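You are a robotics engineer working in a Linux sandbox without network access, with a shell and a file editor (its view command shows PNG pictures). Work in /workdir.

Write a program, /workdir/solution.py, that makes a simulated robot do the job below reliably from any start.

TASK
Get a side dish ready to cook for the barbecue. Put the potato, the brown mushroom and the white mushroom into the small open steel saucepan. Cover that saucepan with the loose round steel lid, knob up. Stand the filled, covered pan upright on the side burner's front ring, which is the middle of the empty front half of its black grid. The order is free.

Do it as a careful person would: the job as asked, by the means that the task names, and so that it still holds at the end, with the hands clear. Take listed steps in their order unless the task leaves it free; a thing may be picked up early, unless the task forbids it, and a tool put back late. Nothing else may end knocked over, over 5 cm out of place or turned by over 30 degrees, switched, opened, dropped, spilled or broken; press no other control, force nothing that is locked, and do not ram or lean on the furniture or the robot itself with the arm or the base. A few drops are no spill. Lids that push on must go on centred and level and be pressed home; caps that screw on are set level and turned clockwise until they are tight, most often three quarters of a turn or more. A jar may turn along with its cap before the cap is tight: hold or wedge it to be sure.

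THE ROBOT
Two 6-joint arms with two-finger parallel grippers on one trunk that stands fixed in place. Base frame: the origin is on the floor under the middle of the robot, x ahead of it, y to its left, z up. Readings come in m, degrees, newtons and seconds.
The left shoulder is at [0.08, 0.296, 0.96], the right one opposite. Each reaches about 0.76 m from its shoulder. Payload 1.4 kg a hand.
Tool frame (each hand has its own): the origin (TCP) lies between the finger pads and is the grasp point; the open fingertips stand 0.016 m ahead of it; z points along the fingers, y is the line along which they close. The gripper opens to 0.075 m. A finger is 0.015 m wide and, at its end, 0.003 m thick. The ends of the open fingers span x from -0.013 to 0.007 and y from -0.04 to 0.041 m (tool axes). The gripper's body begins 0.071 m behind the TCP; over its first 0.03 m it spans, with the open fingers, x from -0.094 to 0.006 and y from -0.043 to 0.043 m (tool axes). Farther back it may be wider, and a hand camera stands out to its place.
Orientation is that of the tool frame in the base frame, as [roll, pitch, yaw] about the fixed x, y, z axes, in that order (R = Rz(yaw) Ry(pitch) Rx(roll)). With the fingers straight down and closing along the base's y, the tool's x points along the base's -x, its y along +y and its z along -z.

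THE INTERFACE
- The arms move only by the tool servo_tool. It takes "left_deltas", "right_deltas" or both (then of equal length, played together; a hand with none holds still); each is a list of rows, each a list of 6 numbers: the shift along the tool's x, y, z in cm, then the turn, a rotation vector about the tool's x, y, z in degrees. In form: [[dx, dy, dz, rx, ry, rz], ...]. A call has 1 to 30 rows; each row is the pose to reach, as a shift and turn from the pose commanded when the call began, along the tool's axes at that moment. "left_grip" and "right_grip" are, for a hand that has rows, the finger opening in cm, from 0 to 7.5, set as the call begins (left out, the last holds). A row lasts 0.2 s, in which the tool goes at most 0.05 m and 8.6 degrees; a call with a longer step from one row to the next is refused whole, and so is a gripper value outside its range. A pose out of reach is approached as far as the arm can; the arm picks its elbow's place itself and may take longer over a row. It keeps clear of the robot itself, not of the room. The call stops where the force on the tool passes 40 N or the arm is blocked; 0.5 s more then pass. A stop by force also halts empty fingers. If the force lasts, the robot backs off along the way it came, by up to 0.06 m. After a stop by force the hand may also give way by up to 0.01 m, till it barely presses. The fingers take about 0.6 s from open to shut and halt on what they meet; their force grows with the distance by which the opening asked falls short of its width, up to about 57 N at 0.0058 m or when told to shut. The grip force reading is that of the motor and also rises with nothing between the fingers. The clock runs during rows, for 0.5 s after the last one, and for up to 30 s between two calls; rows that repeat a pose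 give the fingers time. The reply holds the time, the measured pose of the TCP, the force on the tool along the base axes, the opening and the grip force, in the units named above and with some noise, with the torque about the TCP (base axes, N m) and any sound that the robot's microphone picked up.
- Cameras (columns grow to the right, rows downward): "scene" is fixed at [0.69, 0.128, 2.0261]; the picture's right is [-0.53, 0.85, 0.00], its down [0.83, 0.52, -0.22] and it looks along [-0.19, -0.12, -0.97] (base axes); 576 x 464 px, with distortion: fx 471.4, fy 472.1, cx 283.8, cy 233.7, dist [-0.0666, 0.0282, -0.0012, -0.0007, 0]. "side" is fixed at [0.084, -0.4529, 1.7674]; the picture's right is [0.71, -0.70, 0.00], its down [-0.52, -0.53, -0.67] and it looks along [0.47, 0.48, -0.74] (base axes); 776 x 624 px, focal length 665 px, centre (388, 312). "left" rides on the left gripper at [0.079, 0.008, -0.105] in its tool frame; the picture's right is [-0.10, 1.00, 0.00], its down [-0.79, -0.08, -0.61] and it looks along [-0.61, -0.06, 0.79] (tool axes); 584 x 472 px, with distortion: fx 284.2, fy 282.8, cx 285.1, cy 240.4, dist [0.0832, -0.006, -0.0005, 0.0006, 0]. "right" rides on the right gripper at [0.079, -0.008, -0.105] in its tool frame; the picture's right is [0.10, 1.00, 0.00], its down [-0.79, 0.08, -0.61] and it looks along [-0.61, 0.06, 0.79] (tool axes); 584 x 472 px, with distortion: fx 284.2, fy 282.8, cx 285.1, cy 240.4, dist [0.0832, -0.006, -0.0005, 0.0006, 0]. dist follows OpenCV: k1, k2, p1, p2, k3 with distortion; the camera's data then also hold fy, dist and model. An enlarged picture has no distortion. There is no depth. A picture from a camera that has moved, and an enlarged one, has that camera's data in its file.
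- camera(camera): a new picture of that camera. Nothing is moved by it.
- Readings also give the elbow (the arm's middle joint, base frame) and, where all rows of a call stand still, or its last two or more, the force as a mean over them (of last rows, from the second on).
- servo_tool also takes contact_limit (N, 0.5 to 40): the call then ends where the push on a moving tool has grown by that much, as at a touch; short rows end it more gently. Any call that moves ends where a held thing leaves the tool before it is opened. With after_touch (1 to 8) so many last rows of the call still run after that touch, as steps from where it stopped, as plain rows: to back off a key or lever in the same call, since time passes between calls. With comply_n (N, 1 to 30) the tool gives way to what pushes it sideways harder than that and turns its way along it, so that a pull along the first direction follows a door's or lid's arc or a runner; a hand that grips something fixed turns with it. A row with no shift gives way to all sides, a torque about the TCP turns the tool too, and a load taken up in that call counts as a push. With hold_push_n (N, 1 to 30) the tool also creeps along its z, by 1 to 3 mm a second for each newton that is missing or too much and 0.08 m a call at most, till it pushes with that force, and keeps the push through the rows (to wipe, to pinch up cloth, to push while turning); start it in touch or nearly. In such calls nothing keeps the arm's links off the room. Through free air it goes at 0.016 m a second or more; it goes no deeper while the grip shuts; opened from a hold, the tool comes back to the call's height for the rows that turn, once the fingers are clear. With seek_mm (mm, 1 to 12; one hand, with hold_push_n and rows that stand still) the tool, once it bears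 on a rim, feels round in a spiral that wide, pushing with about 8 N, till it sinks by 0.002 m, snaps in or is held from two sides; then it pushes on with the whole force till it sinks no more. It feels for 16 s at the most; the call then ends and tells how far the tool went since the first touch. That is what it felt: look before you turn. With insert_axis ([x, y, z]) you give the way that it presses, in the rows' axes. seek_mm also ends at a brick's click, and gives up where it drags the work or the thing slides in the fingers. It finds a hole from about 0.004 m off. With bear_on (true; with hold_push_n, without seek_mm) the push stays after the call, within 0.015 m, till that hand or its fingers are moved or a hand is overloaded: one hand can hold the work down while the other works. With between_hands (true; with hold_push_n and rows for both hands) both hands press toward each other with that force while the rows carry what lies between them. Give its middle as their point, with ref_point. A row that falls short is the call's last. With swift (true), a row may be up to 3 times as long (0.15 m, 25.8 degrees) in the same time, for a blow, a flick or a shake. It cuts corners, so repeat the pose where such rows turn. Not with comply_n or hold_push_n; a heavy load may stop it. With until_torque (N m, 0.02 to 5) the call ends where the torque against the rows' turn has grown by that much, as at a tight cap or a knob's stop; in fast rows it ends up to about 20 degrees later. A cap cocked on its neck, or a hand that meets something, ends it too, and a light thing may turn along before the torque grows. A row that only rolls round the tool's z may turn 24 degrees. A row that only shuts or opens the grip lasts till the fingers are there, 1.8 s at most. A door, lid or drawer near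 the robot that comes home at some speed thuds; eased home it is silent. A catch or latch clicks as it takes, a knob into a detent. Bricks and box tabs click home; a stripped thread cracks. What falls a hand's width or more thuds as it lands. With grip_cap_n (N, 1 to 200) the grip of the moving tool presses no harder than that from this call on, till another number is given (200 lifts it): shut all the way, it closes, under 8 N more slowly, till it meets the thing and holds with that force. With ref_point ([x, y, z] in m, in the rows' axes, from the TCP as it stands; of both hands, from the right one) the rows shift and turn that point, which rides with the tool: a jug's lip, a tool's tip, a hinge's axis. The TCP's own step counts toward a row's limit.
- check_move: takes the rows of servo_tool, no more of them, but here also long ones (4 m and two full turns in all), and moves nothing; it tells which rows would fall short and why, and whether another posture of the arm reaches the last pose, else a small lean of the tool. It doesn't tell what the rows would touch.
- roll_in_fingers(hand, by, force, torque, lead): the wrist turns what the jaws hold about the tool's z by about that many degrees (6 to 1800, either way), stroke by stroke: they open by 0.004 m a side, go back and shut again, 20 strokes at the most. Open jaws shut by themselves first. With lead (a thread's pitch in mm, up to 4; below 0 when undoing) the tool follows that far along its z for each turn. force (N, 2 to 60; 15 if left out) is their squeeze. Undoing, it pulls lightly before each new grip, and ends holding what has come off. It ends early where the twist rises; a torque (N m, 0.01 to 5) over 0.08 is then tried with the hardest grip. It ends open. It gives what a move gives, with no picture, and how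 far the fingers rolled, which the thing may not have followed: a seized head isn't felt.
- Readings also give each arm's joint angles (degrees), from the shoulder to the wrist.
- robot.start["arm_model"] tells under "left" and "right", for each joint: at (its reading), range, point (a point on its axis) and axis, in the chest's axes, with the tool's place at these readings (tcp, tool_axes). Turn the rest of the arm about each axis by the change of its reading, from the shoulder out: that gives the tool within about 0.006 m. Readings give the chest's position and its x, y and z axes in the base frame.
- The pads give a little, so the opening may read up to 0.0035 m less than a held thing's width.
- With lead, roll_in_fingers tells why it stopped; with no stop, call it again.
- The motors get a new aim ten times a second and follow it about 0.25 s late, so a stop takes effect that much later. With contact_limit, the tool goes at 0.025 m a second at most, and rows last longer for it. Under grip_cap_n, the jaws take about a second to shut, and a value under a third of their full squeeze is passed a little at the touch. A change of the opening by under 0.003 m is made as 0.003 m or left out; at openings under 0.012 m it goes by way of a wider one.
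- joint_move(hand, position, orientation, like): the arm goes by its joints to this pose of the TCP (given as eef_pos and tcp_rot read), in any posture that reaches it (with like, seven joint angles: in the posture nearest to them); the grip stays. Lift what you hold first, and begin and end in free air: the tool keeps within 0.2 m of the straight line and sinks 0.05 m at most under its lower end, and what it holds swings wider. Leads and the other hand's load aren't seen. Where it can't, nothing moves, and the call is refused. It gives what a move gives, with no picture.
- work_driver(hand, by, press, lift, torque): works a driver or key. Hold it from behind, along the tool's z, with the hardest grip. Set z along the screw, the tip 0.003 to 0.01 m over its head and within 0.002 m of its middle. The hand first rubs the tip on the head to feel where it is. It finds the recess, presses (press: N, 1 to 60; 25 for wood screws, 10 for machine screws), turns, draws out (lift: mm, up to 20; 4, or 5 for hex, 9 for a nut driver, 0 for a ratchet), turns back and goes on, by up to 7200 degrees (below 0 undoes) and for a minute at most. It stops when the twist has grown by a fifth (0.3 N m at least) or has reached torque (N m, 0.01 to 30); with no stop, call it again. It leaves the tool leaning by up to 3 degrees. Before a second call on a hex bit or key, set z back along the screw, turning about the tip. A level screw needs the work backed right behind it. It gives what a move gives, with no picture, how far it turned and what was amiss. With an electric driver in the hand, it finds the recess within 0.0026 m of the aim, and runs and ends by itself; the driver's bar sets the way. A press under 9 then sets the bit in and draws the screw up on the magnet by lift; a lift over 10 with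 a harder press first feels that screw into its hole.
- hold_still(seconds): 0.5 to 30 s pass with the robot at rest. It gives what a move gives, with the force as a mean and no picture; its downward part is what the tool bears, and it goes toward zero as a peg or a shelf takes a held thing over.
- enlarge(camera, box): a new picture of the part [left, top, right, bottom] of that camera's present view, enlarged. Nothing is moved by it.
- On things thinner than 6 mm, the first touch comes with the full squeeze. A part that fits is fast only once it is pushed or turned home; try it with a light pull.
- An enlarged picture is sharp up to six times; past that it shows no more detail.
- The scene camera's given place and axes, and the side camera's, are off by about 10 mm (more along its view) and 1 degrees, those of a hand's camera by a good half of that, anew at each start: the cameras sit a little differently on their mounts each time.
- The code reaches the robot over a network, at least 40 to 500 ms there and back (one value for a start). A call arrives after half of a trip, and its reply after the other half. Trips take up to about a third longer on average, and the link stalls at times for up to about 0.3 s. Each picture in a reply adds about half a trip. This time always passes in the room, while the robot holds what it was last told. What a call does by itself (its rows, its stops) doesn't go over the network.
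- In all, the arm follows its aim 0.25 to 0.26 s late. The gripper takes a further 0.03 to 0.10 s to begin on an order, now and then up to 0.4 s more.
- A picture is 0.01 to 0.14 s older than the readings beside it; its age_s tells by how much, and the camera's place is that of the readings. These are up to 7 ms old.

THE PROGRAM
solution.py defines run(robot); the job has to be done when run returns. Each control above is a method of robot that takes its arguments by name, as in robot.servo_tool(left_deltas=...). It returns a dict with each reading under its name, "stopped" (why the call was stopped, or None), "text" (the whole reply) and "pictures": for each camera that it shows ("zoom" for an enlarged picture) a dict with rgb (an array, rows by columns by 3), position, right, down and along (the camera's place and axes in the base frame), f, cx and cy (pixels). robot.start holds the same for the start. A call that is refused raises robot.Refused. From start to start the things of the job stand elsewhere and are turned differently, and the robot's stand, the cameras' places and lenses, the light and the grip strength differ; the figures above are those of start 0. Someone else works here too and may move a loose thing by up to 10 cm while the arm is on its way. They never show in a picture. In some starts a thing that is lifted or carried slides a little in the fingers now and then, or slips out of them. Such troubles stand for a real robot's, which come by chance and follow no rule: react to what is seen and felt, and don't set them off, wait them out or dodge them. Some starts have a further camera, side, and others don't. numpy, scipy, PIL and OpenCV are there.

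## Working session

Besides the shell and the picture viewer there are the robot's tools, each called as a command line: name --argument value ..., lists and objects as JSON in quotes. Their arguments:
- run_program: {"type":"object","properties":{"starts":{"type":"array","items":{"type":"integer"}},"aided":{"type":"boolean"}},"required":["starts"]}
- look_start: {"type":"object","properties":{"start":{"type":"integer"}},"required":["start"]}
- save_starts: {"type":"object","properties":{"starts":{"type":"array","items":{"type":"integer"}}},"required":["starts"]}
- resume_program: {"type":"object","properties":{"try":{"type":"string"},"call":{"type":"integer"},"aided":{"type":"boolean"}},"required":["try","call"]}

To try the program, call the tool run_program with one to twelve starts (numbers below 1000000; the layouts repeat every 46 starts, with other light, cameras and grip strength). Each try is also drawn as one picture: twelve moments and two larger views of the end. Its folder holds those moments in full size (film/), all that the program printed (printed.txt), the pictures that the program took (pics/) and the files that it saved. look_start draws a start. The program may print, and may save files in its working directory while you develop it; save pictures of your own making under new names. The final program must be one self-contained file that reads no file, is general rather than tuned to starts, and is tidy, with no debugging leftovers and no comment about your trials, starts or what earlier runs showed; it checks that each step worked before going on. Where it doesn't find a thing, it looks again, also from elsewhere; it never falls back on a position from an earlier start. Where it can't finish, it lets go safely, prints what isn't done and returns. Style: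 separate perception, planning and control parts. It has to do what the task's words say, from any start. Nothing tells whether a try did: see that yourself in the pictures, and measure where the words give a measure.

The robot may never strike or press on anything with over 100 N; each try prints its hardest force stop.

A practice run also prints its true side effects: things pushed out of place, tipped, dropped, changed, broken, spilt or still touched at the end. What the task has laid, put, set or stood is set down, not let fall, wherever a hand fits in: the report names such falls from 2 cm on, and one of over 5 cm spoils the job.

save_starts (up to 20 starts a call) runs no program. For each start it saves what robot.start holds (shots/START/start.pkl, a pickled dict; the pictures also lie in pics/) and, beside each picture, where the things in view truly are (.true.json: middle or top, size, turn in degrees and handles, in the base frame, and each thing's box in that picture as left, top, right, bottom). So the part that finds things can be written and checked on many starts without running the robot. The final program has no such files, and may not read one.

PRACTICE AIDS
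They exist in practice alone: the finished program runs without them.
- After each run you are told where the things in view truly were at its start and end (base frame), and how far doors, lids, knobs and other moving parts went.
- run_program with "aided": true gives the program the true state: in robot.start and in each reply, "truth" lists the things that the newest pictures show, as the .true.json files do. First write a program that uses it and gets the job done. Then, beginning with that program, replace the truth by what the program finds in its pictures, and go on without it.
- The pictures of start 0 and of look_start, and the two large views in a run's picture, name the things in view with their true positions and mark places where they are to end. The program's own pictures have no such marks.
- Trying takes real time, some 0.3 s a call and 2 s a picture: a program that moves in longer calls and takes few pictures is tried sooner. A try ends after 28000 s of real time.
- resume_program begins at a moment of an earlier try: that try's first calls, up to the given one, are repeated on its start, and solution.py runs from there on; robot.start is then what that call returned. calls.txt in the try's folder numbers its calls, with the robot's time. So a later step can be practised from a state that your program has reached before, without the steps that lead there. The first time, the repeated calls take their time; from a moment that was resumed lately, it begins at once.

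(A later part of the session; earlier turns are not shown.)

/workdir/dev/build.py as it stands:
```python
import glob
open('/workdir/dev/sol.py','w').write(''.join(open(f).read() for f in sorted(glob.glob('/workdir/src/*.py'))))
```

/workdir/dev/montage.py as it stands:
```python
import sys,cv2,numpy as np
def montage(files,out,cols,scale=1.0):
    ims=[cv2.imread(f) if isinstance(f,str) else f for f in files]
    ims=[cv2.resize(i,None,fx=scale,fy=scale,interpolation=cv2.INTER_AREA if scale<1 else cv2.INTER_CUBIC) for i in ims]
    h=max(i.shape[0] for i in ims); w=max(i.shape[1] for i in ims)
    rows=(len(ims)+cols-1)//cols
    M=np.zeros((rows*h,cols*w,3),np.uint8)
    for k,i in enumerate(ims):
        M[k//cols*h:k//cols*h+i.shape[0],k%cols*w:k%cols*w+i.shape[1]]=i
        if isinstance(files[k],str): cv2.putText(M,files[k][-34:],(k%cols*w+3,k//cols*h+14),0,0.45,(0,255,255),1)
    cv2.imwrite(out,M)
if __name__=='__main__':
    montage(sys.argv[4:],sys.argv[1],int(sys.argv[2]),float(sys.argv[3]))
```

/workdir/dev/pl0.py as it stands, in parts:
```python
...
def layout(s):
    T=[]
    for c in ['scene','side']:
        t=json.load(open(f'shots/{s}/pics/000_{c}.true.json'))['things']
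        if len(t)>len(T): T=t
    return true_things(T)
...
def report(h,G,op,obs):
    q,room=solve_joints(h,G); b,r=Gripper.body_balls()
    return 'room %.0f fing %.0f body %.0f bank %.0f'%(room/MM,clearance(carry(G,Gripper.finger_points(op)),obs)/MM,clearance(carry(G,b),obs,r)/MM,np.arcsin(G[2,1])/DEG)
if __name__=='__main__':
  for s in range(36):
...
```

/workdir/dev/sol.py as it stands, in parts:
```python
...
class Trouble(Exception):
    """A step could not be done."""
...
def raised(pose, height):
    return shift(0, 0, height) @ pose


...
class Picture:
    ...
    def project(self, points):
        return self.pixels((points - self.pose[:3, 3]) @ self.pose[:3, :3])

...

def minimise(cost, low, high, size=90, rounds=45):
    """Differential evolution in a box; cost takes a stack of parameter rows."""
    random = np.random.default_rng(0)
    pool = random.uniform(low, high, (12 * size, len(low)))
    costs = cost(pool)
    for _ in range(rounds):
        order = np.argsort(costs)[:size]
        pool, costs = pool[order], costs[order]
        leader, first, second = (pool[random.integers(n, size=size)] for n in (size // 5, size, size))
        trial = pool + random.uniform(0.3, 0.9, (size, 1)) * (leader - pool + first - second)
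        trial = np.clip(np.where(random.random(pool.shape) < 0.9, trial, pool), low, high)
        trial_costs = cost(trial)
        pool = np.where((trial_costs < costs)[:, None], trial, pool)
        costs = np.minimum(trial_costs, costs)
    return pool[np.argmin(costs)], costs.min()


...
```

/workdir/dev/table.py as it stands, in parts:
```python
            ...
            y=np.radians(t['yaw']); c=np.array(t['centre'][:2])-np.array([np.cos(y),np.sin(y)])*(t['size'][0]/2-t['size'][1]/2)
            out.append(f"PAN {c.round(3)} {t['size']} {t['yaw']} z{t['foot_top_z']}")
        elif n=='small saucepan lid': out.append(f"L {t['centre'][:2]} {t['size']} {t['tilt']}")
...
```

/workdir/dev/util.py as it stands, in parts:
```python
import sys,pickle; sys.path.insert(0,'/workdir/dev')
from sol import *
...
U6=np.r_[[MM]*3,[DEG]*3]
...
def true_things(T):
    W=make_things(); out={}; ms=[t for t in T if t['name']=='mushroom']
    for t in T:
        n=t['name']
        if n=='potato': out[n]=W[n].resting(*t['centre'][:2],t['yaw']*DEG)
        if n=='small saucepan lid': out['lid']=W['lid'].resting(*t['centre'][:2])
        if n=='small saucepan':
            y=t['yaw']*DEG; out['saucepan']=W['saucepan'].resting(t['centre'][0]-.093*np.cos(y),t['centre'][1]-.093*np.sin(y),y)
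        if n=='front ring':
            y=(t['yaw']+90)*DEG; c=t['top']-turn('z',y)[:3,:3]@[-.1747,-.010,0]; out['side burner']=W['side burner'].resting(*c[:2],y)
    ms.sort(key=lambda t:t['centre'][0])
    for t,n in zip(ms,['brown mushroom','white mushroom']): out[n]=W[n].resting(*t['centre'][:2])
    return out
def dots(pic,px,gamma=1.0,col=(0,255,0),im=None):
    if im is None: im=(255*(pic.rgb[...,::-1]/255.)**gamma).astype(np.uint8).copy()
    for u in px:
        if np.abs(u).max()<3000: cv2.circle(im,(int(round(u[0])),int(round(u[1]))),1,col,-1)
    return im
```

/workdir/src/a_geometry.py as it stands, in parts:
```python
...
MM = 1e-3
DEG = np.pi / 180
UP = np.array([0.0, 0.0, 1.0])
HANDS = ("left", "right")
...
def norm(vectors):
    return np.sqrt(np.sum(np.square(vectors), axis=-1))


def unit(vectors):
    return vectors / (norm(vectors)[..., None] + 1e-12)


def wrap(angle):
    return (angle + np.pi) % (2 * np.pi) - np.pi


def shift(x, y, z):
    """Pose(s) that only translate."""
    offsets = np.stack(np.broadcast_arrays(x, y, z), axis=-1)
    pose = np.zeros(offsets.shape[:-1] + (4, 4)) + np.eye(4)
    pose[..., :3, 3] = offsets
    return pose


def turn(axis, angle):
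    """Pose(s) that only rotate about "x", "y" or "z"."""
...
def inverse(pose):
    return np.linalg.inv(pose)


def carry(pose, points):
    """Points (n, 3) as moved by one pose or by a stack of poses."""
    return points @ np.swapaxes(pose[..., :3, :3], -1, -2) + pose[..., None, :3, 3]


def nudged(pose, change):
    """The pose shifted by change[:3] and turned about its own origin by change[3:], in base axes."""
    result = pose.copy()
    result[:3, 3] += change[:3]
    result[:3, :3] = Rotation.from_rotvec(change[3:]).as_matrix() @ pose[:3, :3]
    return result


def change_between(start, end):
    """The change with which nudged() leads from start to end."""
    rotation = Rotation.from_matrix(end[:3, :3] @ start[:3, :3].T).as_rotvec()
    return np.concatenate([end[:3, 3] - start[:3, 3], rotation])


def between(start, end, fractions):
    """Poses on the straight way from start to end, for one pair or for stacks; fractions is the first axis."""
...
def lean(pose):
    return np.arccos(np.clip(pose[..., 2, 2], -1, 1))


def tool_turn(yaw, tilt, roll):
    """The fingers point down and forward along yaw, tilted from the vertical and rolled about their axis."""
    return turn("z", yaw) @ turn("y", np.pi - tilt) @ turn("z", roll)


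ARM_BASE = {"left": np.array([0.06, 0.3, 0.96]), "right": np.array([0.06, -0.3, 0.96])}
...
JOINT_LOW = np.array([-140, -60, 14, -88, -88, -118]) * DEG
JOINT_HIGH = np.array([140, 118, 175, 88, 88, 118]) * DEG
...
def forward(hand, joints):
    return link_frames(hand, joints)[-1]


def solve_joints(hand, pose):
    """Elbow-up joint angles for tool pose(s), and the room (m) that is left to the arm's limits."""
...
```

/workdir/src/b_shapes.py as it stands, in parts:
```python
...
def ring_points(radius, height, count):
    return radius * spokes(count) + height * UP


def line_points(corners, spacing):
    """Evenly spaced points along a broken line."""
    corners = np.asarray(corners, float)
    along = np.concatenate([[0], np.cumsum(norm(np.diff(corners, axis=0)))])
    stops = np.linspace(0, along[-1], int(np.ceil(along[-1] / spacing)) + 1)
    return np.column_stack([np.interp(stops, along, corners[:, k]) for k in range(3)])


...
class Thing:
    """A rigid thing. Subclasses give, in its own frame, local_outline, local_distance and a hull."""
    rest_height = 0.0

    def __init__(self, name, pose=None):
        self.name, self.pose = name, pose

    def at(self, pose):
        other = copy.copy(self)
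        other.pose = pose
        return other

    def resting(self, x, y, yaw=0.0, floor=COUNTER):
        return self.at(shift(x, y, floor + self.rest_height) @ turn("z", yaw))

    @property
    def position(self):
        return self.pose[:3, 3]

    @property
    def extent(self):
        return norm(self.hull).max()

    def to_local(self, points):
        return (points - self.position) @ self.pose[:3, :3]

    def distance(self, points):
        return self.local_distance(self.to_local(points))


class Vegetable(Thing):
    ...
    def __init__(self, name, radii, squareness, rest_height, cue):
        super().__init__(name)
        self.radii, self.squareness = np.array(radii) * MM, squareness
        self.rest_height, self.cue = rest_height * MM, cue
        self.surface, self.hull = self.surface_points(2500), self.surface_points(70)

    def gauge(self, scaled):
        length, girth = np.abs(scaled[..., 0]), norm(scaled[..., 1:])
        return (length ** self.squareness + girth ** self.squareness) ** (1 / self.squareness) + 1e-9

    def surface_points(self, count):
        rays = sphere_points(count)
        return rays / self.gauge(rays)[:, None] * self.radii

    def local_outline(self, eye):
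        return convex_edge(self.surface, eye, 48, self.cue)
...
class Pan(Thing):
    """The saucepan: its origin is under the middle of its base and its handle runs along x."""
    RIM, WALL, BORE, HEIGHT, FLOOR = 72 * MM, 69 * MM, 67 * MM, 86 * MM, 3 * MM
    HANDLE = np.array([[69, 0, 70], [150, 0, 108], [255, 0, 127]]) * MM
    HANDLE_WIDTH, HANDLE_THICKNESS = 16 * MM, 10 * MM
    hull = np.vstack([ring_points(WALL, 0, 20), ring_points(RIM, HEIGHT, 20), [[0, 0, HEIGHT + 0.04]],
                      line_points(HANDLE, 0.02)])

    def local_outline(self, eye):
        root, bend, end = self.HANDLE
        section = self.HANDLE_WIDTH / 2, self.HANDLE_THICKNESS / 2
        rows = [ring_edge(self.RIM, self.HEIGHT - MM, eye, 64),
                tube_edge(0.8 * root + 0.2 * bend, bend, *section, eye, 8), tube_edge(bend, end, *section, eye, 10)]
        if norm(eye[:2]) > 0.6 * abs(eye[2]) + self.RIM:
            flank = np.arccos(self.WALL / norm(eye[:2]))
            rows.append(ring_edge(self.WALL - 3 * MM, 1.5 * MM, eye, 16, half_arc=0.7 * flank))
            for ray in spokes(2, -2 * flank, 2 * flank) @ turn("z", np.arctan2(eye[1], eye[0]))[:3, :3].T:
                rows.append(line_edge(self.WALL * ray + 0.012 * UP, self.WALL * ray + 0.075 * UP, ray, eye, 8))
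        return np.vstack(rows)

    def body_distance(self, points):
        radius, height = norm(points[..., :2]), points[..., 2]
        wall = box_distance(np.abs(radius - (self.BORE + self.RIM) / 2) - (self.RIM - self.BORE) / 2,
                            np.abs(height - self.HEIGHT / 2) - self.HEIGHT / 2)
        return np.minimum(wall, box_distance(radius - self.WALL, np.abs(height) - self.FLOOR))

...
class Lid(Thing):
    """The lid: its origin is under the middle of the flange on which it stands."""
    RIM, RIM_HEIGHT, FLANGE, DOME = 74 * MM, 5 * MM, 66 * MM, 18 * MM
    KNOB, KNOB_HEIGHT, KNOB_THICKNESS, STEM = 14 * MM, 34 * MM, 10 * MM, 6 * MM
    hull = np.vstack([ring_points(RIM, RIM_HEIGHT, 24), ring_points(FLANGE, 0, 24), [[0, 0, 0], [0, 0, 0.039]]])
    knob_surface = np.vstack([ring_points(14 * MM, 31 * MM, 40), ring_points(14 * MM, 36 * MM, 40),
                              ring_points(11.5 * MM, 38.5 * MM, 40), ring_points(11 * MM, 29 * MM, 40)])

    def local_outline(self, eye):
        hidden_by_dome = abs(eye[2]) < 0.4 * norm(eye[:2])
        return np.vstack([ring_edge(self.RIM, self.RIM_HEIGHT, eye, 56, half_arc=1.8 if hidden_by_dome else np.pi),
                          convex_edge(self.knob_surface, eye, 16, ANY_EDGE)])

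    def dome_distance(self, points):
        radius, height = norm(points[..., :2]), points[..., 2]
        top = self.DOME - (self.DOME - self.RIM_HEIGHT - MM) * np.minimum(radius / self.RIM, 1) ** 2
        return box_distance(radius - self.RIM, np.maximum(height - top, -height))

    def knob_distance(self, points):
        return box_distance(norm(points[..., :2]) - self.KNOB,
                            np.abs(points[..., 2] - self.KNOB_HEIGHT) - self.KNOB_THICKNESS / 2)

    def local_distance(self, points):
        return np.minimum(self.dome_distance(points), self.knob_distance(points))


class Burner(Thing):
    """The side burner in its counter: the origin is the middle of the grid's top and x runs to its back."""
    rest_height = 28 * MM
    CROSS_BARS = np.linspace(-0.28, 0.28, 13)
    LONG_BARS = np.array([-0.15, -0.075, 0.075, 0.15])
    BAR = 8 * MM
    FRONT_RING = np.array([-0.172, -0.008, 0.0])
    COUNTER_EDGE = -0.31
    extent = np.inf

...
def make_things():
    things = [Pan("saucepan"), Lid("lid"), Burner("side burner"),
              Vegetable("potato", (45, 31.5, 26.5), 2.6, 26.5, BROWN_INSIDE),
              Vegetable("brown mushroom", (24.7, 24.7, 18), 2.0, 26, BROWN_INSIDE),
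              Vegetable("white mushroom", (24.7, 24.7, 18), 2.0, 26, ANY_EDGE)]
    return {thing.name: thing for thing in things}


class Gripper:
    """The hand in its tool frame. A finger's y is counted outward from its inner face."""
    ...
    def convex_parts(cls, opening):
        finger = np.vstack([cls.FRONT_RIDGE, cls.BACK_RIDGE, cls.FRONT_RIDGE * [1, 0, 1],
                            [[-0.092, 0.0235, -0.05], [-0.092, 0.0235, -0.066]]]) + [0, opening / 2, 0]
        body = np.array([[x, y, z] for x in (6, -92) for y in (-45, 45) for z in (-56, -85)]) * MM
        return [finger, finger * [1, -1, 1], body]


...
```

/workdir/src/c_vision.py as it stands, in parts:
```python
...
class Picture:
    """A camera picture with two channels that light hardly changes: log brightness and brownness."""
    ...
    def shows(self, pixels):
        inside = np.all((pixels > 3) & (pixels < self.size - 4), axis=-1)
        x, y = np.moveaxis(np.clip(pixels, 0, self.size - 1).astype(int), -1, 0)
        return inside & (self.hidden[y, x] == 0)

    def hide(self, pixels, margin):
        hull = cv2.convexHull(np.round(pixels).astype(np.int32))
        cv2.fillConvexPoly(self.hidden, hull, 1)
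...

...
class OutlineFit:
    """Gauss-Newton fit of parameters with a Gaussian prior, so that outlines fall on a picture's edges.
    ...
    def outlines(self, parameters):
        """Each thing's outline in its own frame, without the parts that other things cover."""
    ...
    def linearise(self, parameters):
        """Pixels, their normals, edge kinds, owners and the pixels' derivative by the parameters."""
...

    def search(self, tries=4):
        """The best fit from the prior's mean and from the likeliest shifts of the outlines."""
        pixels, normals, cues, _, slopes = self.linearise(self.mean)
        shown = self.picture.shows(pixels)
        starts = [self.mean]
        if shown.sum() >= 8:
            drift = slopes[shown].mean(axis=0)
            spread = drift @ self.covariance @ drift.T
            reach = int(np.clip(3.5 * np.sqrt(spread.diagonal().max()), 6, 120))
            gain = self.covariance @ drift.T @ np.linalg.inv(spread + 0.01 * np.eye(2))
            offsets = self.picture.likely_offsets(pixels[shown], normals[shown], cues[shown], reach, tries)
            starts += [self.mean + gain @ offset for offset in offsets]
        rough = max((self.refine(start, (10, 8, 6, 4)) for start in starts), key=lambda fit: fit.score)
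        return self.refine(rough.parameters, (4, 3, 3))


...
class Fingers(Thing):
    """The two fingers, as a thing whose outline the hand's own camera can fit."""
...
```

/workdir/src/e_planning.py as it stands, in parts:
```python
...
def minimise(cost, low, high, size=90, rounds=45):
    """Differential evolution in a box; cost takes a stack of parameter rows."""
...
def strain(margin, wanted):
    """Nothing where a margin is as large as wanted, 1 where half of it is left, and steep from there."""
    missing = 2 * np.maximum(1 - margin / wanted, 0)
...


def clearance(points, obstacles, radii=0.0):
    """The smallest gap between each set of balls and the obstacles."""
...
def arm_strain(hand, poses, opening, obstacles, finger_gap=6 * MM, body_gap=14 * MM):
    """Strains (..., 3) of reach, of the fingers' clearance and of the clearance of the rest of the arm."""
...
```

```bash
cd /workdir && cat > src/d_world.py <<'E'


# ----------------------------------------------------------------------------------------------
# Perception: where the things and the hands are
# ----------------------------------------------------------------------------------------------

def spread(across, height, tip, spin):
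    """Standard deviations of a pose, given in millimetres and degrees."""
    return np.array([across * MM, across * MM, height * MM, tip * DEG, tip * DEG, spin * DEG])


class Belief:
    """The joint covariance of six error terms for each camera, arm and thing."""

    def __init__(self, names):
        self.slots = {name: 6 * k + np.arange(6) for k, name in enumerate(names)}
        self.covariance = np.eye(6 * len(names))

    def rows(self, names):
        return np.concatenate([self.slots[name] for name in names])

    def of(self, names):
        return self.covariance[np.ix_(self.rows(names), self.rows(names))]

    def loosen(self, name, deviations):
        self.covariance[self.slots[name], self.slots[name]] += np.square(deviations)

    def reset(self, name, deviations):
        self.covariance[self.slots[name]] = self.covariance[:, self.slots[name]] = 0
        self.loosen(name, deviations)

    def absorb(self, names, fit):
        """Takes in a fit of some errors and returns what follows from it for all of them."""
        prior = self.of(names)
        gain = np.linalg.solve(prior, self.covariance[self.rows(names)]).T
        self.covariance -= gain @ (prior - fit.covariance) @ gain.T
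        changes = gain @ fit.parameters
        return {name: changes[slot] for name, slot in self.slots.items()}


class World:
    """The best estimate of the things' poses, of the arms' joint errors and of the cameras' mounts."""
    JOINT_ERROR = np.array([0.8, 1.0, 1.2, 1.5, 1.5, 1.2]) * DEG
    JOINT_PLAY = np.array([0.35, 0.3, 0.35, 0.5, 0.5, 0.5]) * DEG

    def __init__(self, robot, arms):
        self.robot, self.arms, self.things = robot, arms, make_things()
        self.belief = Belief(["scene", *HANDS, *self.things])
        self.belief.reset("scene", spread(10, 16, 0.8, 0.8))
        self.scene_error = np.zeros(6)
        self.mounts, self.last_joints = {}, {}
        for hand in HANDS:
            self.belief.reset(hand, self.JOINT_ERROR)

    def __getitem__(self, name):
        for arm in self.arms.values():
            if arm.load == name:
                return self.things[name].at(arm.pose @ arm.grip)
        return self.things[name]

    def put(self, name, pose, deviations):
        self.things[name] = self.things[name].at(pose)
        self.belief.reset(name, deviations)

    def obstacles(self, *without):
        held = [arm.load for arm in self.arms.values()]
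        return [thing for name, thing in self.things.items()
                if thing.pose is not None and name not in held and name not in without]

    def take(self, camera):
        return Picture(self.robot.camera(camera=camera)["pictures"][camera])

    def apply(self, changes):
        self.scene_error += changes["scene"]
        for name, thing in self.things.items():
            if thing.pose is not None:
                self.things[name] = thing.at(nudged(thing.pose, changes[name]))
        for hand, arm in self.arms.items():
            arm.offsets = arm.offsets + changes[hand]
            if arm.load:
                arm.grip = nudged(arm.grip, changes[arm.load])

    def calibrate_mount(self, hand, picture):
        """Finds the camera's true place on the hand from the outline of the fingers."""
        arm = self.arms[hand]
        nominal = inverse(arm.reading) @ picture.pose
        fitter = OutlineFit(picture, [Fingers(arm.opening)], lambda change: [inverse(nudged(nominal, change))],
                            np.zeros(6), np.diag(spread(5, 5, 0.5, 0.5) ** 2))
        along = np.r_[nominal[:3, 2], 0, 0, 0]
        fit = max((fitter.search(start=depth * MM * along) for depth in (-10, 0, 10)), key=lambda fit: fit.score)
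        if fit.support[0] > self.mounts.get(hand, (None, 0))[1]:
            self.mounts[hand] = nudged(nominal, fit.parameters), fit.support[0]
        return self.mounts[hand][1]

    def look(self, hand, names):
        """Corrects hand and things by a picture of the hand's camera; returns each thing's share on edges."""
        arm, picture = self.arms[hand], self.take(hand)
        mount = self.mounts[hand][0]
        for part in Gripper.convex_parts(arm.opening):
            picture.hide(picture.pixels(carry(inverse(mount), part)), 4)
        travel = np.abs(arm.joints - self.last_joints.get(hand, 0)).max()
        self.last_joints[hand] = arm.joints
        self.belief.loosen(hand, self.JOINT_PLAY * np.clip(travel / (15 * DEG), 0.5, 1.3))

        def placing(errors):
            errors = errors.reshape(-1, 6)
            tool = forward(hand, arm.joints + arm.offsets + errors[0])
            eye = inverse(tool @ mount)
            return [eye @ (tool @ nudged(arm.grip, error) if name == arm.load else nudged(self[name].pose, error))
                    for name, error in zip(names, errors[1:])]

        fit = OutlineFit(picture, [self.things[name] for name in names], placing, np.zeros(6 + 6 * len(names)),
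                         self.belief.of([hand, *names])).search()
        self.apply(self.belief.absorb([hand, *names], fit))
        return dict(zip(names, fit.support))
E
cat > src/f_control.py <<'E'


# ----------------------------------------------------------------------------------------------
# Control: an arm that follows poses, allowing for its joint errors, friction and sag
# ----------------------------------------------------------------------------------------------

class Arm:
    """Joints are as read; with offsets added they are the true ones, and bias is what the command adds."""
    USUAL_SAG = np.array([0, 1.0, -0.5, 1.0, 0, 0]) * DEG

    def __init__(self, robot, hand):
        self.robot, self.hand = robot, hand
        self.offsets, self.bias = self.USUAL_SAG, np.zeros(6)
        self.load = self.grip = None
        self.note(robot.start)
        self.command = self.joints

    def note(self, reply):
        self.reading = shift(*reply[f"{self.hand}_eef_pos"])
        self.reading[:3, :3] = Rotation.from_euler("xyz", reply[f"{self.hand}_tcp_rot"], degrees=True).as_matrix()
        self.joints = solve_joints(self.hand, self.reading)[0]
        self.opening = reply[f"{self.hand}_gripper_width"]
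        self.force = np.array(reply[f"{self.hand}_ft_force"])

    @property
    def pose(self):
        return forward(self.hand, self.joints + self.offsets)

    def send(self, commands, opening=None, **options):
        """One call that runs through joint commands; returns whether it got to the last one."""
        poses = forward(self.hand, commands)
        relative = inverse(forward(self.hand, self.command)) @ poses
        turns = Rotation.from_matrix(relative[:, :3, :3]).as_rotvec(degrees=True)
        options[f"{self.hand}_deltas"] = np.column_stack([100 * relative[:, :3, 3], turns]).tolist()
        if opening is not None:
            options[f"{self.hand}_grip"] = float(np.clip(100 * opening, 0, 7.5))
        reply = self.robot.servo_tool(**options)
        self.note(reply)
        completed = not reply["stopped"] and "out of reach" not in reply["text"]
        if completed:
            self.command = commands[-1]
        else:
            way = resampled(np.vstack([self.command, commands]), np.arange(0, len(commands), 0.05))
            lag = forward(self.hand, way - self.bias)[:, :3, 3] - self.reading[:3, 3]
            self.command = way[np.argmin(norm(lag))]
        return completed

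    def follow(self, poses, speed=0.15, **options):
        """Moves smoothly through true poses at up to that speed; returns whether nothing stopped it."""
        way = solve_joints(self.hand, poses)[0] - self.offsets + self.bias
        way += np.linspace(1, 0, len(way))[:, None] * (self.command - way[0])
        way = np.clip(way, JOINT_LOW + 1.5 * DEG, JOINT_HIGH - 1.5 * DEG)
        frames = forward(self.hand, way)
        steps = np.array([change_between(*pair) for pair in zip(frames, frames[1:])])
        rows = np.r_[0, np.cumsum(np.maximum(norm(steps[:, :3]), 0.25 * norm(steps[:, 3:])) / (0.2 * speed) + 1e-6)]
        calls = int(np.ceil(rows[-1] / 18))
        count = int(np.ceil(np.pi / 2 * rows[-1] / calls)) + 1
        eased = (1 - np.cos(np.pi * np.arange(1, count + 1) / count)) / 2
        for call in range(calls):
            stops = np.interp((call + eased) / calls * rows[-1], rows, np.arange(len(way)))
            if not self.send(resampled(way, stops), **options):
                return False
        return True

    def move(self, pose, speed=0.06, **options):
        return self.follow(between(self.pose, pose, np.linspace(0, 1, 12)), speed, **options)

    def settle(self, pose, tolerance=2 * MM, tries=3):
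        """Raises or lowers the command until the hand rests at the pose."""
        for _ in range(tries):
            error = change_between(self.pose, pose)
            if max(norm(error[:3]), 0.1 * norm(error[3:])) < tolerance:
                break
            self.bias = (self.command - self.joints) + 0.2 * (self.joints + self.offsets - solve_joints(self.hand, pose)[0])
            self.move(pose, 0.03)

    def set_fingers(self, opening, force=200.0):
        self.send(np.array([self.command] * 2), opening, grip_cap_n=force)

    def anchor(self):
        """Makes the robot's commanded pose equal to the one kept here."""
        pose = forward(self.hand, self.command)
        angles = Rotation.from_matrix(pose[:3, :3]).as_euler("xyz", degrees=True)
        self.note(self.robot.joint_move(hand=self.hand, position=pose[:3, 3].tolist(), orientation=angles.tolist()))
E
python3 - <<'E'
p='/workdir/src/a_geometry.py'; s=open(p).read()
s=s.replace('''def shift(x, y, z):''','''def resampled(rows, stops):
    """Rows at fractional indices."""
    return np.column_stack([np.interp(stops, np.arange(len(rows)), column) for column in rows.T])


def shift(x, y, z):''')
open(p,'w').write(s)
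p='/workdir/src/c_vision.py'; s=open(p).read()
s=s.replace('''    def search(self, tries=4):
        """The best fit from the prior's mean and from the likeliest shifts of the outlines."""
        pixels, normals, cues, _, slopes = self.linearise(self.mean)
        shown = self.picture.shows(pixels)
        starts = [self.mean]
''','''    def search(self, tries=4, start=None):
        """The best fit from a start (the prior's mean) and from the likeliest shifts of its outlines."""
        starts = [self.mean if start is None else start]
        pixels, normals, cues, _, slopes = self.linearise(starts[0])
        shown = self.picture.shows(pixels)
''').replace("starts += [self.mean + gain @ offset for offset in offsets]","starts += [starts[0] + gain @ offset for offset in offsets]")
open(p,'w').write(s)
p='/workdir/src/b_shapes.py'; s=open(p).read()
s=s.replace('''    rest_height = 0.0

''','''    rest_height = 0.0
    stays_level = False

''',1)
s=s.replace('''        self.surface, self.hull = self.surface_points(2500), self.surface_points(70)
''','''        self.surface, self.hull = self.surface_points(2500), self.surface_points(70)
        self.hull = np.vstack([self.hull, ring_points(0.008, -self.rest_height, 4)])
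        self.width = 2 * self.radii[1]

    def grip_points(self, along):
        return np.zeros((len(along), 3))

    def grip_cost(self, tools):
        """Fingers that close on a slant make a round body roll in them."""
        return (tools[:, 2, 1] / 0.45) ** 2
''')
s=s.replace('''                      line_points(HANDLE, 0.02)])
''','''                      line_points(HANDLE, 0.02)])
    width, stays_level = HANDLE_WIDTH, True

    def grip_points(self, along):
        return resampled(self.HANDLE, 0.2 + 0.7 * along)

    def grip_cost(self, tools):
        """The fingers should close on the handle's flat faces, near the pan."""
        lengthwise = unit(self.HANDLE[1] - self.HANDLE[0])
        askew = np.sum(np.square(tools[:, :3, 1] @ np.array([lengthwise, [0, 1, 0]]).T / [0.1, 0.25]), axis=1)
        return askew + ((tools[:, 0, 3] - 0.08) / 0.06) ** 2
''')
s=s.replace('''ring_points(11 * MM, 29 * MM, 40)])
''','''ring_points(11 * MM, 29 * MM, 40)])
    width, stays_level = 2 * KNOB, True

    def grip_points(self, along):
        return np.tile(self.KNOB_HEIGHT * UP, (len(along), 1))

    def grip_cost(self, tools):
        return (tools[:, 2, 1] / 0.25) ** 2
''')
open(p,'w').write(s)
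E
cat >> src/e_planning.py <<'E'


def passage_cost(hand, inner, outer, opening, obstacles, load=None, grip=None):
    """The cost of the straight passage between a pose at a thing and one away from it, for stacks of both."""
    poses = between(inner, outer, (0, 0.25, 0.55, 1))
    cost = arm_strain(hand, poses, opening, obstacles).sum(axis=-1)
    if load is not None:
        wanted = np.array([2, 4, 5, 10])[:, None] * MM
        cost += strain(clearance(carry(poses @ grip, load.hull), obstacles), wanted)
    return 0.5 * cost.max(axis=0) + 0.5 * cost[0]


def pitched(hand, poses, angle):
    """The poses turned about their own origins so that the fingers point farther out from the arm's base."""
    ray = poses[..., :3, 3] - ARM_BASE[hand]
    facing = turn("z", np.arctan2(ray[..., 1], ray[..., 0]))
    result = facing @ turn("y", -angle) @ np.swapaxes(facing, -1, -2) @ poses
    result[..., :3, 3] = poses[..., :3, 3]
    return result


def drawn_back(hand, poses, back, up):
    ray = unit((poses[..., :3, 3] - ARM_BASE[hand]) * [1, 1, 0])
    return shift(-back * ray[..., 0], -back * ray[..., 1], up) @ poses


class Pick:
    """A family of grasps: the hand's turn, the place in the fingers and the side from which it comes."""
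    STAND_OFF = 0.06

    def __init__(self, hand, thing, obstacles):
        self.hand, self.thing, self.obstacles = hand, thing, obstacles
        self.opening = min(thing.width + 0.02, Gripper.WIDE)
        self.low = np.array([-110 * DEG, 0, -118 * DEG, -7 * MM, -12 * MM, 0, -50 * DEG, 0])
        self.high = np.array([110 * DEG, 100 * DEG, 118 * DEG, 0, 6 * MM, 1, 30 * DEG, 25 * DEG])

    def poses(self, rows):
        yaw, tilt, roll, across, ahead, along, side, pitch = rows.T
        centres = carry(self.thing.pose, self.thing.grip_points(along))
        grasps = shift(*centres.T) @ tool_turn(yaw, tilt, roll) @ shift(-across, 0, -ahead)
        stand_offs = grasps @ shift(self.STAND_OFF * np.sin(side), 0, -self.STAND_OFF * np.cos(side))
        return grasps, pitched(self.hand, stand_offs, pitch)

    def cost(self, rows):
        grasps, stand_offs = self.poses(rows)
        _, _, _, across, ahead, _, side, pitch = rows.T
        manner = ((across + 4 * MM) / (6 * MM)) ** 2 + ((ahead + 3 * MM) / (12 * MM)) ** 2 + 0.3 * side ** 2 + pitch ** 2
        return (manner + self.thing.grip_cost(inverse(self.thing.pose) @ grasps)
                + passage_cost(self.hand, grasps, stand_offs, self.opening, self.obstacles + [self.thing]))


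class Place:
    """A family of placements about a spot: subclasses give the thing's poses and their merit."""

    def __init__(self, hand, thing, obstacles):
        self.hand, self.thing, self.obstacles = hand, thing, obstacles
        self.opening = min(thing.width + 0.01, Gripper.WIDE)

    def poses(self, rows, grips):
        """The hand's poses at the release and at the entry above it."""
        goals = self.goals(rows)
        releases = goals @ inverse(grips)
        entries = drawn_back(self.hand, releases, rows[:, -2], self.rise(goals))
        return releases, pitched(self.hand, entries, rows[:, -1])

    def rise(self, goals):
        return 0.035

    def cost(self, rows, grips):
        releases, entries = self.poses(rows, grips)
        manner = (rows[:, -2] / 0.1) ** 2 + rows[:, -1] ** 2
        return (manner + self.goal_cost(self.goals(rows))
                + passage_cost(self.hand, releases, entries, self.opening, self.obstacles, self.thing, grips))


class IntoPan(Place):
    """As deep in the pan as the hand can go, leaving room for what is still to come."""

    def __init__(self, hand, thing, obstacles, pan, contents, more_to_come):
        super().__init__(hand, thing, obstacles)
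        self.pan, self.contents, self.more_to_come = pan, contents, more_to_come
        self.floor = pan.position[2] + pan.FLOOR + thing.rest_height
        self.low = np.array([-0.042, -0.042, 0, -np.pi, -40 * DEG, -40 * DEG, 0, 0])
        self.high = np.array([0.042, 0.042, 0.06, np.pi, 40 * DEG, 40 * DEG, 0.06, 30 * DEG])

    def goals(self, rows):
        x, y, height, yaw, roll, pitch = rows[:, :6].T
        place = shift(x + self.pan.position[0], y + self.pan.position[1], self.floor + height)
        return place @ turn("z", yaw) @ turn("y", pitch) @ turn("x", roll)

    def rise(self, goals):
        return self.floor + self.pan.HEIGHT + 0.012 - goals[:, 2, 3]

    def goal_cost(self, goals):
        cost = ((goals[:, 2, 3] - self.floor) / 0.014) ** 2 + (lean(goals) / (40 * DEG)) ** 2
        return cost


class OnSpot(Place):
    """Level on a given spot, turned in any way."""

    def __init__(self, hand, thing, obstacles, spot):
        super().__init__(hand, thing, obstacles)
        self.spot = spot + 3 * MM * UP
        self.low, self.high = np.array([-2 * np.pi, 0, 0]), np.array([2 * np.pi, 0.03, 0])

    def goals(self, rows):
        return shift(*self.spot) @ turn("z", rows[:, 0])

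    def goal_cost(self, goals):
        return 0.0


def plan_transfer(pick, place):
    """The best grasp together with its placement: the cost, the grasp and its stand-off."""
    split = len(pick.low)

    def cost(rows):
        grips = inverse(pick.poses(rows[:, :split])[0]) @ pick.thing.pose
        return pick.cost(rows[:, :split]) + place.cost(rows[:, split:], grips)

    best, least = minimise(cost, np.r_[pick.low, place.low], np.r_[pick.high, place.high], rounds=100)
    return least, best[:split], best[split:]
E
python3 dev/build.py
cat > dev/pl1.py <<'E'
from pl0 import *
def show(h,pick,place,res):
    k,a,b=res; G,A=pick.poses(a[None]); grip=inverse(G)@pick.thing.pose; R,E=place.poses(b[None],grip)
    return '%s %.1f (%.1f) g%s %s | p%s tilt %.0f %s'%(h[0],k,pick.cost(a[None])[0],(a[:3]/DEG).round(),report(h,G[0],pick.opening,pick.obstacles+[pick.thing]),(b[:3]/MM).round() if len(b)>4 else (wrap(b[0])/DEG).round(),180-lean(R[0])/DEG,report(h,R[0],place.opening,place.obstacles))
if __name__=='__main__':
  name=sys.argv[1]
  for s in map(int,sys.argv[2:]):
    W=layout(s); t0=time.time(); th=W[name]; pan=W['saucepan']
    obs=[t for t in W.values() if t is not th]
    if name in('lid','saucepan'): obs=[t for t in obs if t.name in('side burner','saucepan')]
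    h='left' if name in('saucepan','brown mushroom','white mushroom') else 'right'
    pick=Pick(h,th,obs)
    place=OnSpot(h,th,obs,pan.position+.086*UP) if name=='lid' else OnSpot(h,th,obs,carry(W['side burner'].pose,Burner.FRONT_RING[None])[0]) if name=='saucepan' else IntoPan(h,th,obs,pan,[],True)
    print(s,show(h,pick,place,plan_transfer(pick,place)),round(time.time()-t0,1),flush=True)
E
(python3 dev/pl1.py potato 0 1 3 4 6 9 11 14 23 25 26 29 32 34 > /tmp/a.txt; python3 dev/pl1.py lid 0 1 2 5 11 14 26 > /tmp/c.txt ) & python3 dev/pl1.py saucepan 0 1 3 6 8 11 14 26 > /tmp/b.txt;python3 dev/pl1.py "brown mushroom" 0 1 3 6 8 11 14 26 >> /tmp/b.txt; wait; cat /tmp/a.txt /tmp/c.txt /tmp/b.txt
```

```text
0 r 2.0 (0.8) g[-1. 17. 49.] room 24 fing 5 body 22 bank 13 | p[11. 16. 13.] tilt 28 room 20 fing 5 body 15 bank 15 6.3
1 r 1.0 (0.1) g[10. 21.  8.] room 80 fing 6 body 24 bank 3 | p[12.  6. 10.] tilt 26 room 11 fing 4 body 17 bank 0 5.7
3 r 6.8 (1.4) g[-16.  37.  23.] room 9 fing 5 body 20 bank 14 | p[17.  8. 30.] tilt 50 room 8 fing 5 body 15 bank -3 5.7
4 r 1.4 (0.3) g[49. 35. -1.] room 35 fing 5 body 20 bank -0 | p[17. 12. 11.] tilt 36 room 9 fing 4 body 13 bank -8 5.8
6 r 0.9 (0.2) g[57. 41.  2.] room 13 fing 6 body 18 bank 1 | p[ 6. 13.  8.] tilt 27 room 15 fing 4 body 16 bank -0 6.0
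9 r 1.2 (0.5) g[ 1. 35.  9.] room 10 fing 4 body 12 bank 5 | p[ 8. 13.  7.] tilt 27 room 16 fing 4 body 16 bank 0 6.8
11 r 4.5 (1.2) g[-15.  34.  23.] room 15 fing 5 body 22 bank 12 | p[11. 17. 24.] tilt 44 room 10 fing 4 body 12 bank 6 6.3
14 r 5.1 (1.3) g[-19.  35.  20.] room 12 fing 5 body 17 bank 12 | p[12. 17. 25.] tilt 48 room 9 fing 4 body 13 bank 5 6.1
23 r 35.7 (32.8) g[ 19.  61. -26.] room 2 fing 1 body -4 bank -23 | p[21.  5. 22.] tilt 43 room 9 fing 5 body 18 bank -6 6.4
25 r 17.6 (16.2) g[ 60.  56. -30.] room 6 fing -1 body 9 bank -24 | p[24.  7. 14.] tilt 40 room 12 fing 5 body 13 bank -14 6.5
26 r 9.1 (1.5) g[-15.  43.  22.] room 10 fing 4 body 19 bank 15 | p[13. 14. 36.] tilt 58 room 8 fing 4 body 11 bank 2 7.1
29 r 2.0 (0.5) g[ 41.  48. -10.] room 16 fing 5 body 18 bank -7 | p[22.  4. 14.] tilt 38 room 9 fing 4 body 12 bank -13 6.9
32 r 1.3 (0.4) g[88. 24. -3.] room 39 fing 6 body 27 bank -1 | p[17.  6. 11.] tilt 29 room 19 fing 4 body 20 bank -4 5.5
34 r 9.0 (1.6) g[ 57.  53. -21.] room 10 fing 4 body 13 bank -16 | p[17. 10. 36.] tilt 58 room 8 fing 4 body 12 bank -2 7.3
0 r 0.7 (0.7) g[13. 60. -0.] room 79 fing 5 body 13 bank -0 | p45.0 tilt 60 room 90 fing 50 body 27 bank -0 5.0
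1 r 0.8 (0.8) g[17. 53.  0.] room 125 fing 5 body 14 bank 0 | p1.0 tilt 53 room 89 fing 51 body 27 bank 0 5.1
2 r 0.8 (0.8) g[13. 54.  0.] room 64 fing 5 body 14 bank 0 | p45.0 tilt 54 room 48 fing 51 body 27 bank 0 4.2
5 r 0.8 (0.8) g[14. 56. -0.] room 40 fing 5 body 14 bank -0 | p21.0 tilt 56 room 32 fing 51 body 25 bank -0 4.3
11 r 0.3 (0.3) g[13. 72.  0.] room 75 fing 5 body 13 bank 0 | p44.0 tilt 72 room 78 fing 43 body 27 bank 0 4.1
14 r 25.6 (25.6) g[ 0. 61. 13.] room 2 fing 2 body -3 bank 11 | p0.0 tilt 61 room 24 fing 45 body 21 bank 11 3.5
26 r 21.4 (21.4) g[  8.  60. -13.] room 3 fing 2 body -1 bank -11 | p32.0 tilt 60 room 12 fing 46 body 27 bank -11 3.3
0 l 0.1 (0.1) g[ -47.   76. -112.] room 17 fing 7 body 18 bank -65 | p-134.0 tilt 76 room 21 fing 31 body 27 bank -65 3.3
1 l 0.1 (0.1) g[ -90.   76. -111.] room 48 fing 6 body 14 bank -65 | p-170.0 tilt 76 room 35 fing 32 body 27 bank -65 2.5
3 l 0.1 (0.1) g[ -47.   77. -112.] room 25 fing 6 body 19 bank -65 | p-135.0 tilt 77 room 28 fing 30 body 27 bank -65 3.0
6 l 0.1 (0.1) g[ -45.   76. -111.] room 17 fing 6 body 15 bank -65 | p-129.0 tilt 76 room 21 fing 32 body 27 bank -65 2.5
8 l 0.0 (0.0) g[-68.  86.  65.] room 87 fing 6 body 27 bank 65 | p-100.0 tilt 86 room 88 fing 50 body 27 bank 65 2.8
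11 l 0.1 (0.1) g[-75.  88.  64.] room 84 fing 5 body 19 bank 64 | p-139.0 tilt 88 room 74 fing 47 body 26 bank 64 2.6
14 l 0.1 (0.1) g[ -47.   77. -111.] room 28 fing 6 body 19 bank -65 | p-144.0 tilt 77 room 49 fing 31 body 27 bank -65 2.8
26 l 0.1 (0.1) g[ -45.   76. -111.] room 34 fing 6 body 14 bank -65 | p-117.0 tilt 76 room 23 fing 32 body 27 bank -65 2.5
0 l 1.1 (0.3) g[-21.  46.  -2.] room 136 fing 8 body 27 bank -1 | p[ 16. -12.   9.] tilt 42 room 9 fing 6 body 10 bank 0 6.0
1 l 1.4 (0.4) g[-72.  46.   2.] room 18 fing 10 body 27 bank 2 | p[ 14. -17.  11.] tilt 44 room 9 fing 6 body 9 bank 0 6.4
3 l 2.1 (0.4) g[-14.  51.  -2.] room 125 fing 8 body 27 bank -1 | p[ 20. -11.  15.] tilt 48 room 8 fing 5 body 9 bank 0 6.0
6 l 0.1 (0.0) g[-61.  28.  -0.] room 85 fing 6 body 25 bank -0 | p[10. -5.  2.] tilt 29 room 11 fing 6 body 13 bank 1 6.4
8 l 4.6 (1.0) g[-29.  50.  -2.] room 110 fing 10 body 27 bank -1 | p[ 21. -17.  23.] tilt 56 room 8 fing 4 body 8 bank -0 6.1
11 l 5.5 (1.0) g[-20.  62.   6.] room 142 fing 10 body 27 bank 6 | p[ 24. -15.  25.] tilt 58 room 8 fing 5 body 7 bank 0 6.1
14 l 0.3 (0.1) g[-38.  35.   2.] room 91 fing 7 body 24 bank 1 | p[14. -6.  5.] tilt 35 room 10 fing 6 body 11 bank 0 6.6
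26 l 0.1 (0.0) g[-45.  31.   0.] room 81 fing 6 body 21 bank 0 | p[11. -3.  2.] tilt 29 room 15 fing 6 body 13 bank 1 7.5
```

```bash
cd /workdir && cat >> src/e_planning.py <<'E'


def plan_placement(place, grip):
    """The best placement of a thing that is held: the cost, the release pose and the entry above it."""
    best, least = minimise(lambda rows: place.cost(rows, grip), place.low, place.high, size=60, rounds=50)
    releases, entries = place.poses(best[None], grip)
    return least, releases[0], entries[0]


def plan_way(hand, start, end, opening, obstacles, load=None, grip=None):
    """Poses from start to end: a straight line in the joints, bowed so as to keep clear of things."""
    first, last = solve_joints(hand, np.array([start, end]))[0]

    def ways(rows, count):
        part = np.linspace(0, 1, count)[:, None, None]
        bows = np.sin(np.pi * part) * rows[:, :6] + 0.5 * np.sin(2 * np.pi * part) * rows[:, 6:]
        return first + part * (last - first) + bows

    def cost(rows):
        joints = ways(rows, 16)[1:-1]
        poses = forward(hand, joints)
        total = arm_strain(hand, poses, opening, obstacles, 16 * MM, 22 * MM).sum(axis=-1)
        total += strain(joints[..., 2] - JOINT_LOW[2], 10 * DEG)
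        if load is not None:
            total += strain(clearance(carry(poses @ grip, load.hull), obstacles), 18 * MM)
            total += load.stays_level * (lean(poses @ grip) / (6 * DEG)) ** 2
        return total.max(axis=0) + total.mean(axis=0) + np.sum(rows ** 2, axis=1)

    best = np.zeros(12)
    least = cost(best[None])[0]
    if least > 0.2:
        reach = np.tile([15, 25, 30, 30, 20, 25], 2) * DEG
        best, least = minimise(cost, -reach, reach, size=40, rounds=35, guess=best)
    return least, forward(hand, ways(best[None], 40)[:, 0])
E
python3 - <<'E'
p='/workdir/src/e_planning.py'; s=open(p).read()
s=s.replace("def minimise(cost, low, high, size=90, rounds=45):","def minimise(cost, low, high, size=90, rounds=45, guess=None):")
s=s.replace("""    pool = random.uniform(low, high, (12 * size, len(low)))
""","""    pool = random.uniform(low, high, (8 * size, len(low)))
    if guess is not None:
        pool = guess + np.linspace(0, 1, len(pool))[:, None] * (pool - guess)
""")
s=s.replace("""    return least, best[:split], best[split:]
""","""    grasps, stand_offs = pick.poses(best[None, :split])
    return least, grasps[0], stand_offs[0]
""")
open(p,'w').write(s)
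p='/workdir/src/b_shapes.py'; s=open(p).read()
s=s.replace('''        return np.zeros((len(along), 3))
''','''        return (2 * along[:, None] - 1) * [self.radii[0] - self.radii[1], 0, 0]
''')
s=s.replace('''        return (tools[:, 2, 1] / 0.45) ** 2
''','''        return (tools[:, 2, 1] / 0.45) ** 2 + (tools[:, 0, 3] / 0.025) ** 2
''')
open(p,'w').write(s)
E
cat > src/g_job.py <<'E'


# ----------------------------------------------------------------------------------------------
# The job
# ----------------------------------------------------------------------------------------------

SQUEEZE = {"potato": 25.0, "brown mushroom": 6.0, "white mushroom": 6.0, "lid": 200.0, "saucepan": 200.0}


class Job:
    def __init__(self, robot):
        self.arms = {hand: Arm(robot, hand) for hand in HANDS}
        self.world = World(robot, self.arms)

    def park_pose(self, hand):
        side = 1 if hand == "left" else -1
        return forward(hand, np.array([12 * side, -25, 85, 70, 0, 0]) * DEG)

    def wake(self, hand):
        """Brings a hand up from below the counter's edge and calibrates its camera."""
        arm = self.arms[hand]
        if arm.pose[2, 3] < 0.97:
            arm.move(drawn_back(hand, arm.pose, 0.02, 0.985 - arm.pose[2, 3]), 0.12)
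        arm.follow(plan_way(hand, arm.pose, self.park_pose(hand), Gripper.WIDE, [])[1])
        arm.anchor()

    def travel(self, hand, pose, speed=0.15):
        arm = self.arms[hand]
        load = self.world.things.get(arm.load)
        cost, way = plan_way(hand, arm.pose, pose, round(arm.opening, 2), self.world.obstacles(), load, arm.grip)
        print("way", round(cost, 1))
        if not arm.follow(way, speed):
            raise Trouble(f"the {hand} arm was stopped on its way")

    def park(self, hand):
        self.arms[hand].bias = np.zeros(6)
        self.travel(hand, self.park_pose(hand))

    def look(self, hand):
        return self.world.look(hand, [name for name, thing in self.world.things.items() if thing.pose is not None])

    def grasp(self, hand, pick, grasp, stand_off):
        arm, world, name = self.arms[hand], self.world, pick.thing.name
        relative = inverse(pick.thing.pose) @ between(stand_off, grasp, (0, 0.55, 1))
        arm.set_fingers(pick.opening)
        self.travel(hand, stand_off)
        self.look(hand)
        for k in (0, 1):
            arm.move(world[name].pose @ relative[k])
            arm.settle(world[name].pose @ relative[k])
            self.look(hand)
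        arm.move(world[name].pose @ relative[2], 0.04)
        arm.settle(world[name].pose @ relative[2])
        self.look(hand)
        arm.set_fingers(0, SQUEEZE[name])
        arm.grip = inverse(arm.pose) @ world[name].pose
        arm.load = name
        world.belief.reset(name, spread(3, 3, 6, 6))

    def lift(self, hand, height):
        arm = self.arms[hand]
        target = raised(arm.pose, height)
        options = [pitched(hand, target, angle * DEG) for angle in (0, 4, 8, 12, 16)]
        target = next((pose for pose in options if solve_joints(hand, pose)[1] > 5 * MM), options[-1])
        arm.move(target)
        return target

    def place(self, hand, place, base):
        arm, world, name = self.arms[hand], self.world, self.arms[hand].load
        cost, release, entry = plan_placement(place, arm.grip)
        print("placement", round(cost, 1))
        relative = inverse(world[base].pose) @ between(entry, release, (0, 0.55, 1)) @ arm.grip
        self.travel(hand, entry, 0.1)
        self.look(hand)
        for k in (0, 1, 2):
            target = world[base].pose @ relative[k] @ inverse(arm.grip)
            arm.move(target, 0.04)
            arm.settle(target)
            self.look(hand)
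        pose = world[name].pose
        arm.set_fingers(place.opening)
        arm.load = None
        world.put(name, pose, spread(5, 5, 5, 5))
        arm.bias = np.zeros(6)
        arm.move(arm.pose @ inverse(release) @ entry)
E
python3 dev/build.py
cat > dev/wrap.py <<'E'
"""Logging wrapper for development runs."""
import sys,pickle,traceback,time; sys.path.insert(0,'/workdir/dev')
import sol
from util import *
class Spy:
    def __init__(s,robot): s.r=robot; s.start=robot.start; s.Refused=robot.Refused; s.log=[('start',{},robot.start)]; s.truth=robot.start.get('truth'); s.last=dict(robot.start)
    def __getattr__(s,name):
        def call(**k):
            o=getattr(s.r,name)(**k); s.log.append((name,k,o)); s.last.update(o)
            if o.get('truth'): s.truth=o['truth']
            if o.get('stopped'): print('STOP',len(s.log)-1,o['stopped'][:90])
            if name=='servo_tool' and 'out of reach' in o['text']: print('REACH',len(s.log)-1,o['text'][o['text'].find('out of reach')-20:][:150])
            for key in o:
                if 'sound' in key or 'heard' in key: print('SOUND',len(s.log)-1,key,o[key])
            return o
        return call
SPY=[None]; FITS=[]
_look=sol.World.look; _search=sol.OutlineFit.search
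def search(self,*a,**k):
    r=_search(self,*a,**k); FITS.append((self,r)); del FITS[:-1]; return r
sol.OutlineFit.search=search
def overlay(f,r):
    im=dots(f.picture,f.linearise(f.mean)[0],.8,(0,0,255)) if len(f.linearise(f.mean)[0]) else f.picture.rgb[...,::-1].copy()
    return dots(f.picture,f.linearise(r.parameters)[0],im=im)
def look(self,hand,names,*a,**k):
    arm=self.arms[hand]; before={n:inverse(arm.pose)@self[n].pose for n in names}; grip=arm.grip
    keep={}
    def s2(f,*a,**k):
        r=_search(f,*a,**k); keep['im']=overlay(f,r); keep['r']=r; return r
    sol.OutlineFit.search=s2
    try: out=_look(self,hand,names,*a,**k)
    finally: sol.OutlineFit.search=search
    n=len(SPY[0].log)-1; cv2.imwrite('look_%03d.jpg'%n,keep['im'][::-1,::-1]); r=keep['r']
    near=min([m for m in names if m!=arm.load and m!='side burner'] or names,key=lambda m:norm(before[m][:3,3]))
    print('look',n,' '.join('%s%d/%d'%(m[0] if m!='side burner' else 'G',s*100,c) for m,s,c in zip(names,r.support,r.seen) if c>5),'d',near[0],(((inverse(arm.pose)@self[near].pose)[:3,3]-before[near][:3,3])/MM).round().astype(int),
          ('held %s'%(change_between(grip,arm.grip)/U6).round().astype(int)) if arm.load else '')
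    return out
sol.World.look=look
def guarded(robot,body):
    SPY[0]=spy=Spy(robot); t0=time.process_time()
    try: body(spy)
    except Exception: traceback.print_exc(file=sys.stdout)
    finally:
        print('cpu',round(time.process_time()-t0),'clock',spy.last['clock'],'calls',len(spy.log)); pickle.dump(spy.log,open('log.pkl','wb'))
def snap(spy,name,cam,point,half=.16):
    pic=Picture(spy.start['pictures'][cam]); u=pic.project(np.array([point]))[0]; h=half*pic.focal[0]/norm(point-pic.pose[:3,3])
    box=[int(max(0,u[0]-h)),int(max(0,u[1]-h)),int(min(pic.size[0],u[0]+h)),int(min(pic.size[1],u[1]+h))]
    cv2.imwrite('snap_%03d_%s.jpg'%(len(spy.log),name),spy.enlarge(camera=cam,box=box)['pictures']['zoom']['rgb'][...,::-1])
def tell(spy,*names):
    for t in spy.truth:
        if any(t['name']==n for n in names): print('  truth',t['name'],t['centre'],'yaw',t['yaw'],'tilt',t['tilt'],t['foot_top_z'])
E
cat > solution.py <<'E'
import sys; sys.path.insert(0,'/workdir/dev')
from wrap import *
def body(r):
    job=Job(r); W=job.world
    for n,t in true_things(r.truth).items(): W.put(n,t.pose,spread(1,.5,.2,1))
    for h in HANDS:
        print('mount',W.calibrate_mount(h,Picture(r.start['pictures'][h]))); job.wake(h)
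    def transfer(h,name,mk,base):
        obs=W.obstacles(name); pick=Pick(h,W[name],obs); k,G,A=plan_transfer(pick,mk(h,W[name],obs)); print('==',name,round(k,1))
        job.grasp(h,pick,G,A); arm=job.arms[h]
        print('grasp err',(change_between(W[name].pose@inverse(pick.thing.pose)@G,arm.pose)/U6).round(1),'width',arm.opening,r.last[h+'_grip_force'])
        T=job.lift(h,.04); print('lift err',(change_between(T,arm.pose)/U6).round(1),arm.force,r.last[h+'_wrist_torque']); arm.settle(T,4*MM)
        print('lift err',(change_between(T,arm.pose)/U6).round(1),arm.force)
        snap(r,'lift','side',arm.pose[:3,3]); tell(r,{'lid':'small saucepan lid','saucepan':'small saucepan'}.get(name,name.split()[-1])); job.look(h)
        job.place(h,mk(h,W[name],W.obstacles()),base); job.park(h)
        snap(r,'done','scene',W['saucepan'].position); tell(r,{'lid':'small saucepan lid','saucepan':'small saucepan'}.get(name,name.split()[-1]))
    transfer('right','potato',lambda h,t,o:IntoPan(h,t,o,W['saucepan'],[],True),'saucepan')
    W.things['potato'].pose=None
    transfer('right','lid',lambda h,t,o:OnSpot(h,t,o,W['saucepan'].position+.084*UP),'saucepan')
    W.things['lid'].pose=None
    transfer('left','saucepan',lambda h,t,o:OnSpot(h,t,o,carry(W['side burner'].pose,Burner.FRONT_RING[None])[0]),'side burner')
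def run(robot): guarded(robot,body)
E
python3 -c "
import sys; sys.path.insert(0,'dev')
from util import *
print(forward('left',np.array([12,-25,85,70,0,0])*DEG))"
```

```text
[[-0.63 -0.21  0.75  0.3 ]
 [-0.13  0.98  0.16  0.35]
 [-0.77  0.   -0.64  1.19]
 [ 0.    0.    0.    1.  ]]
```

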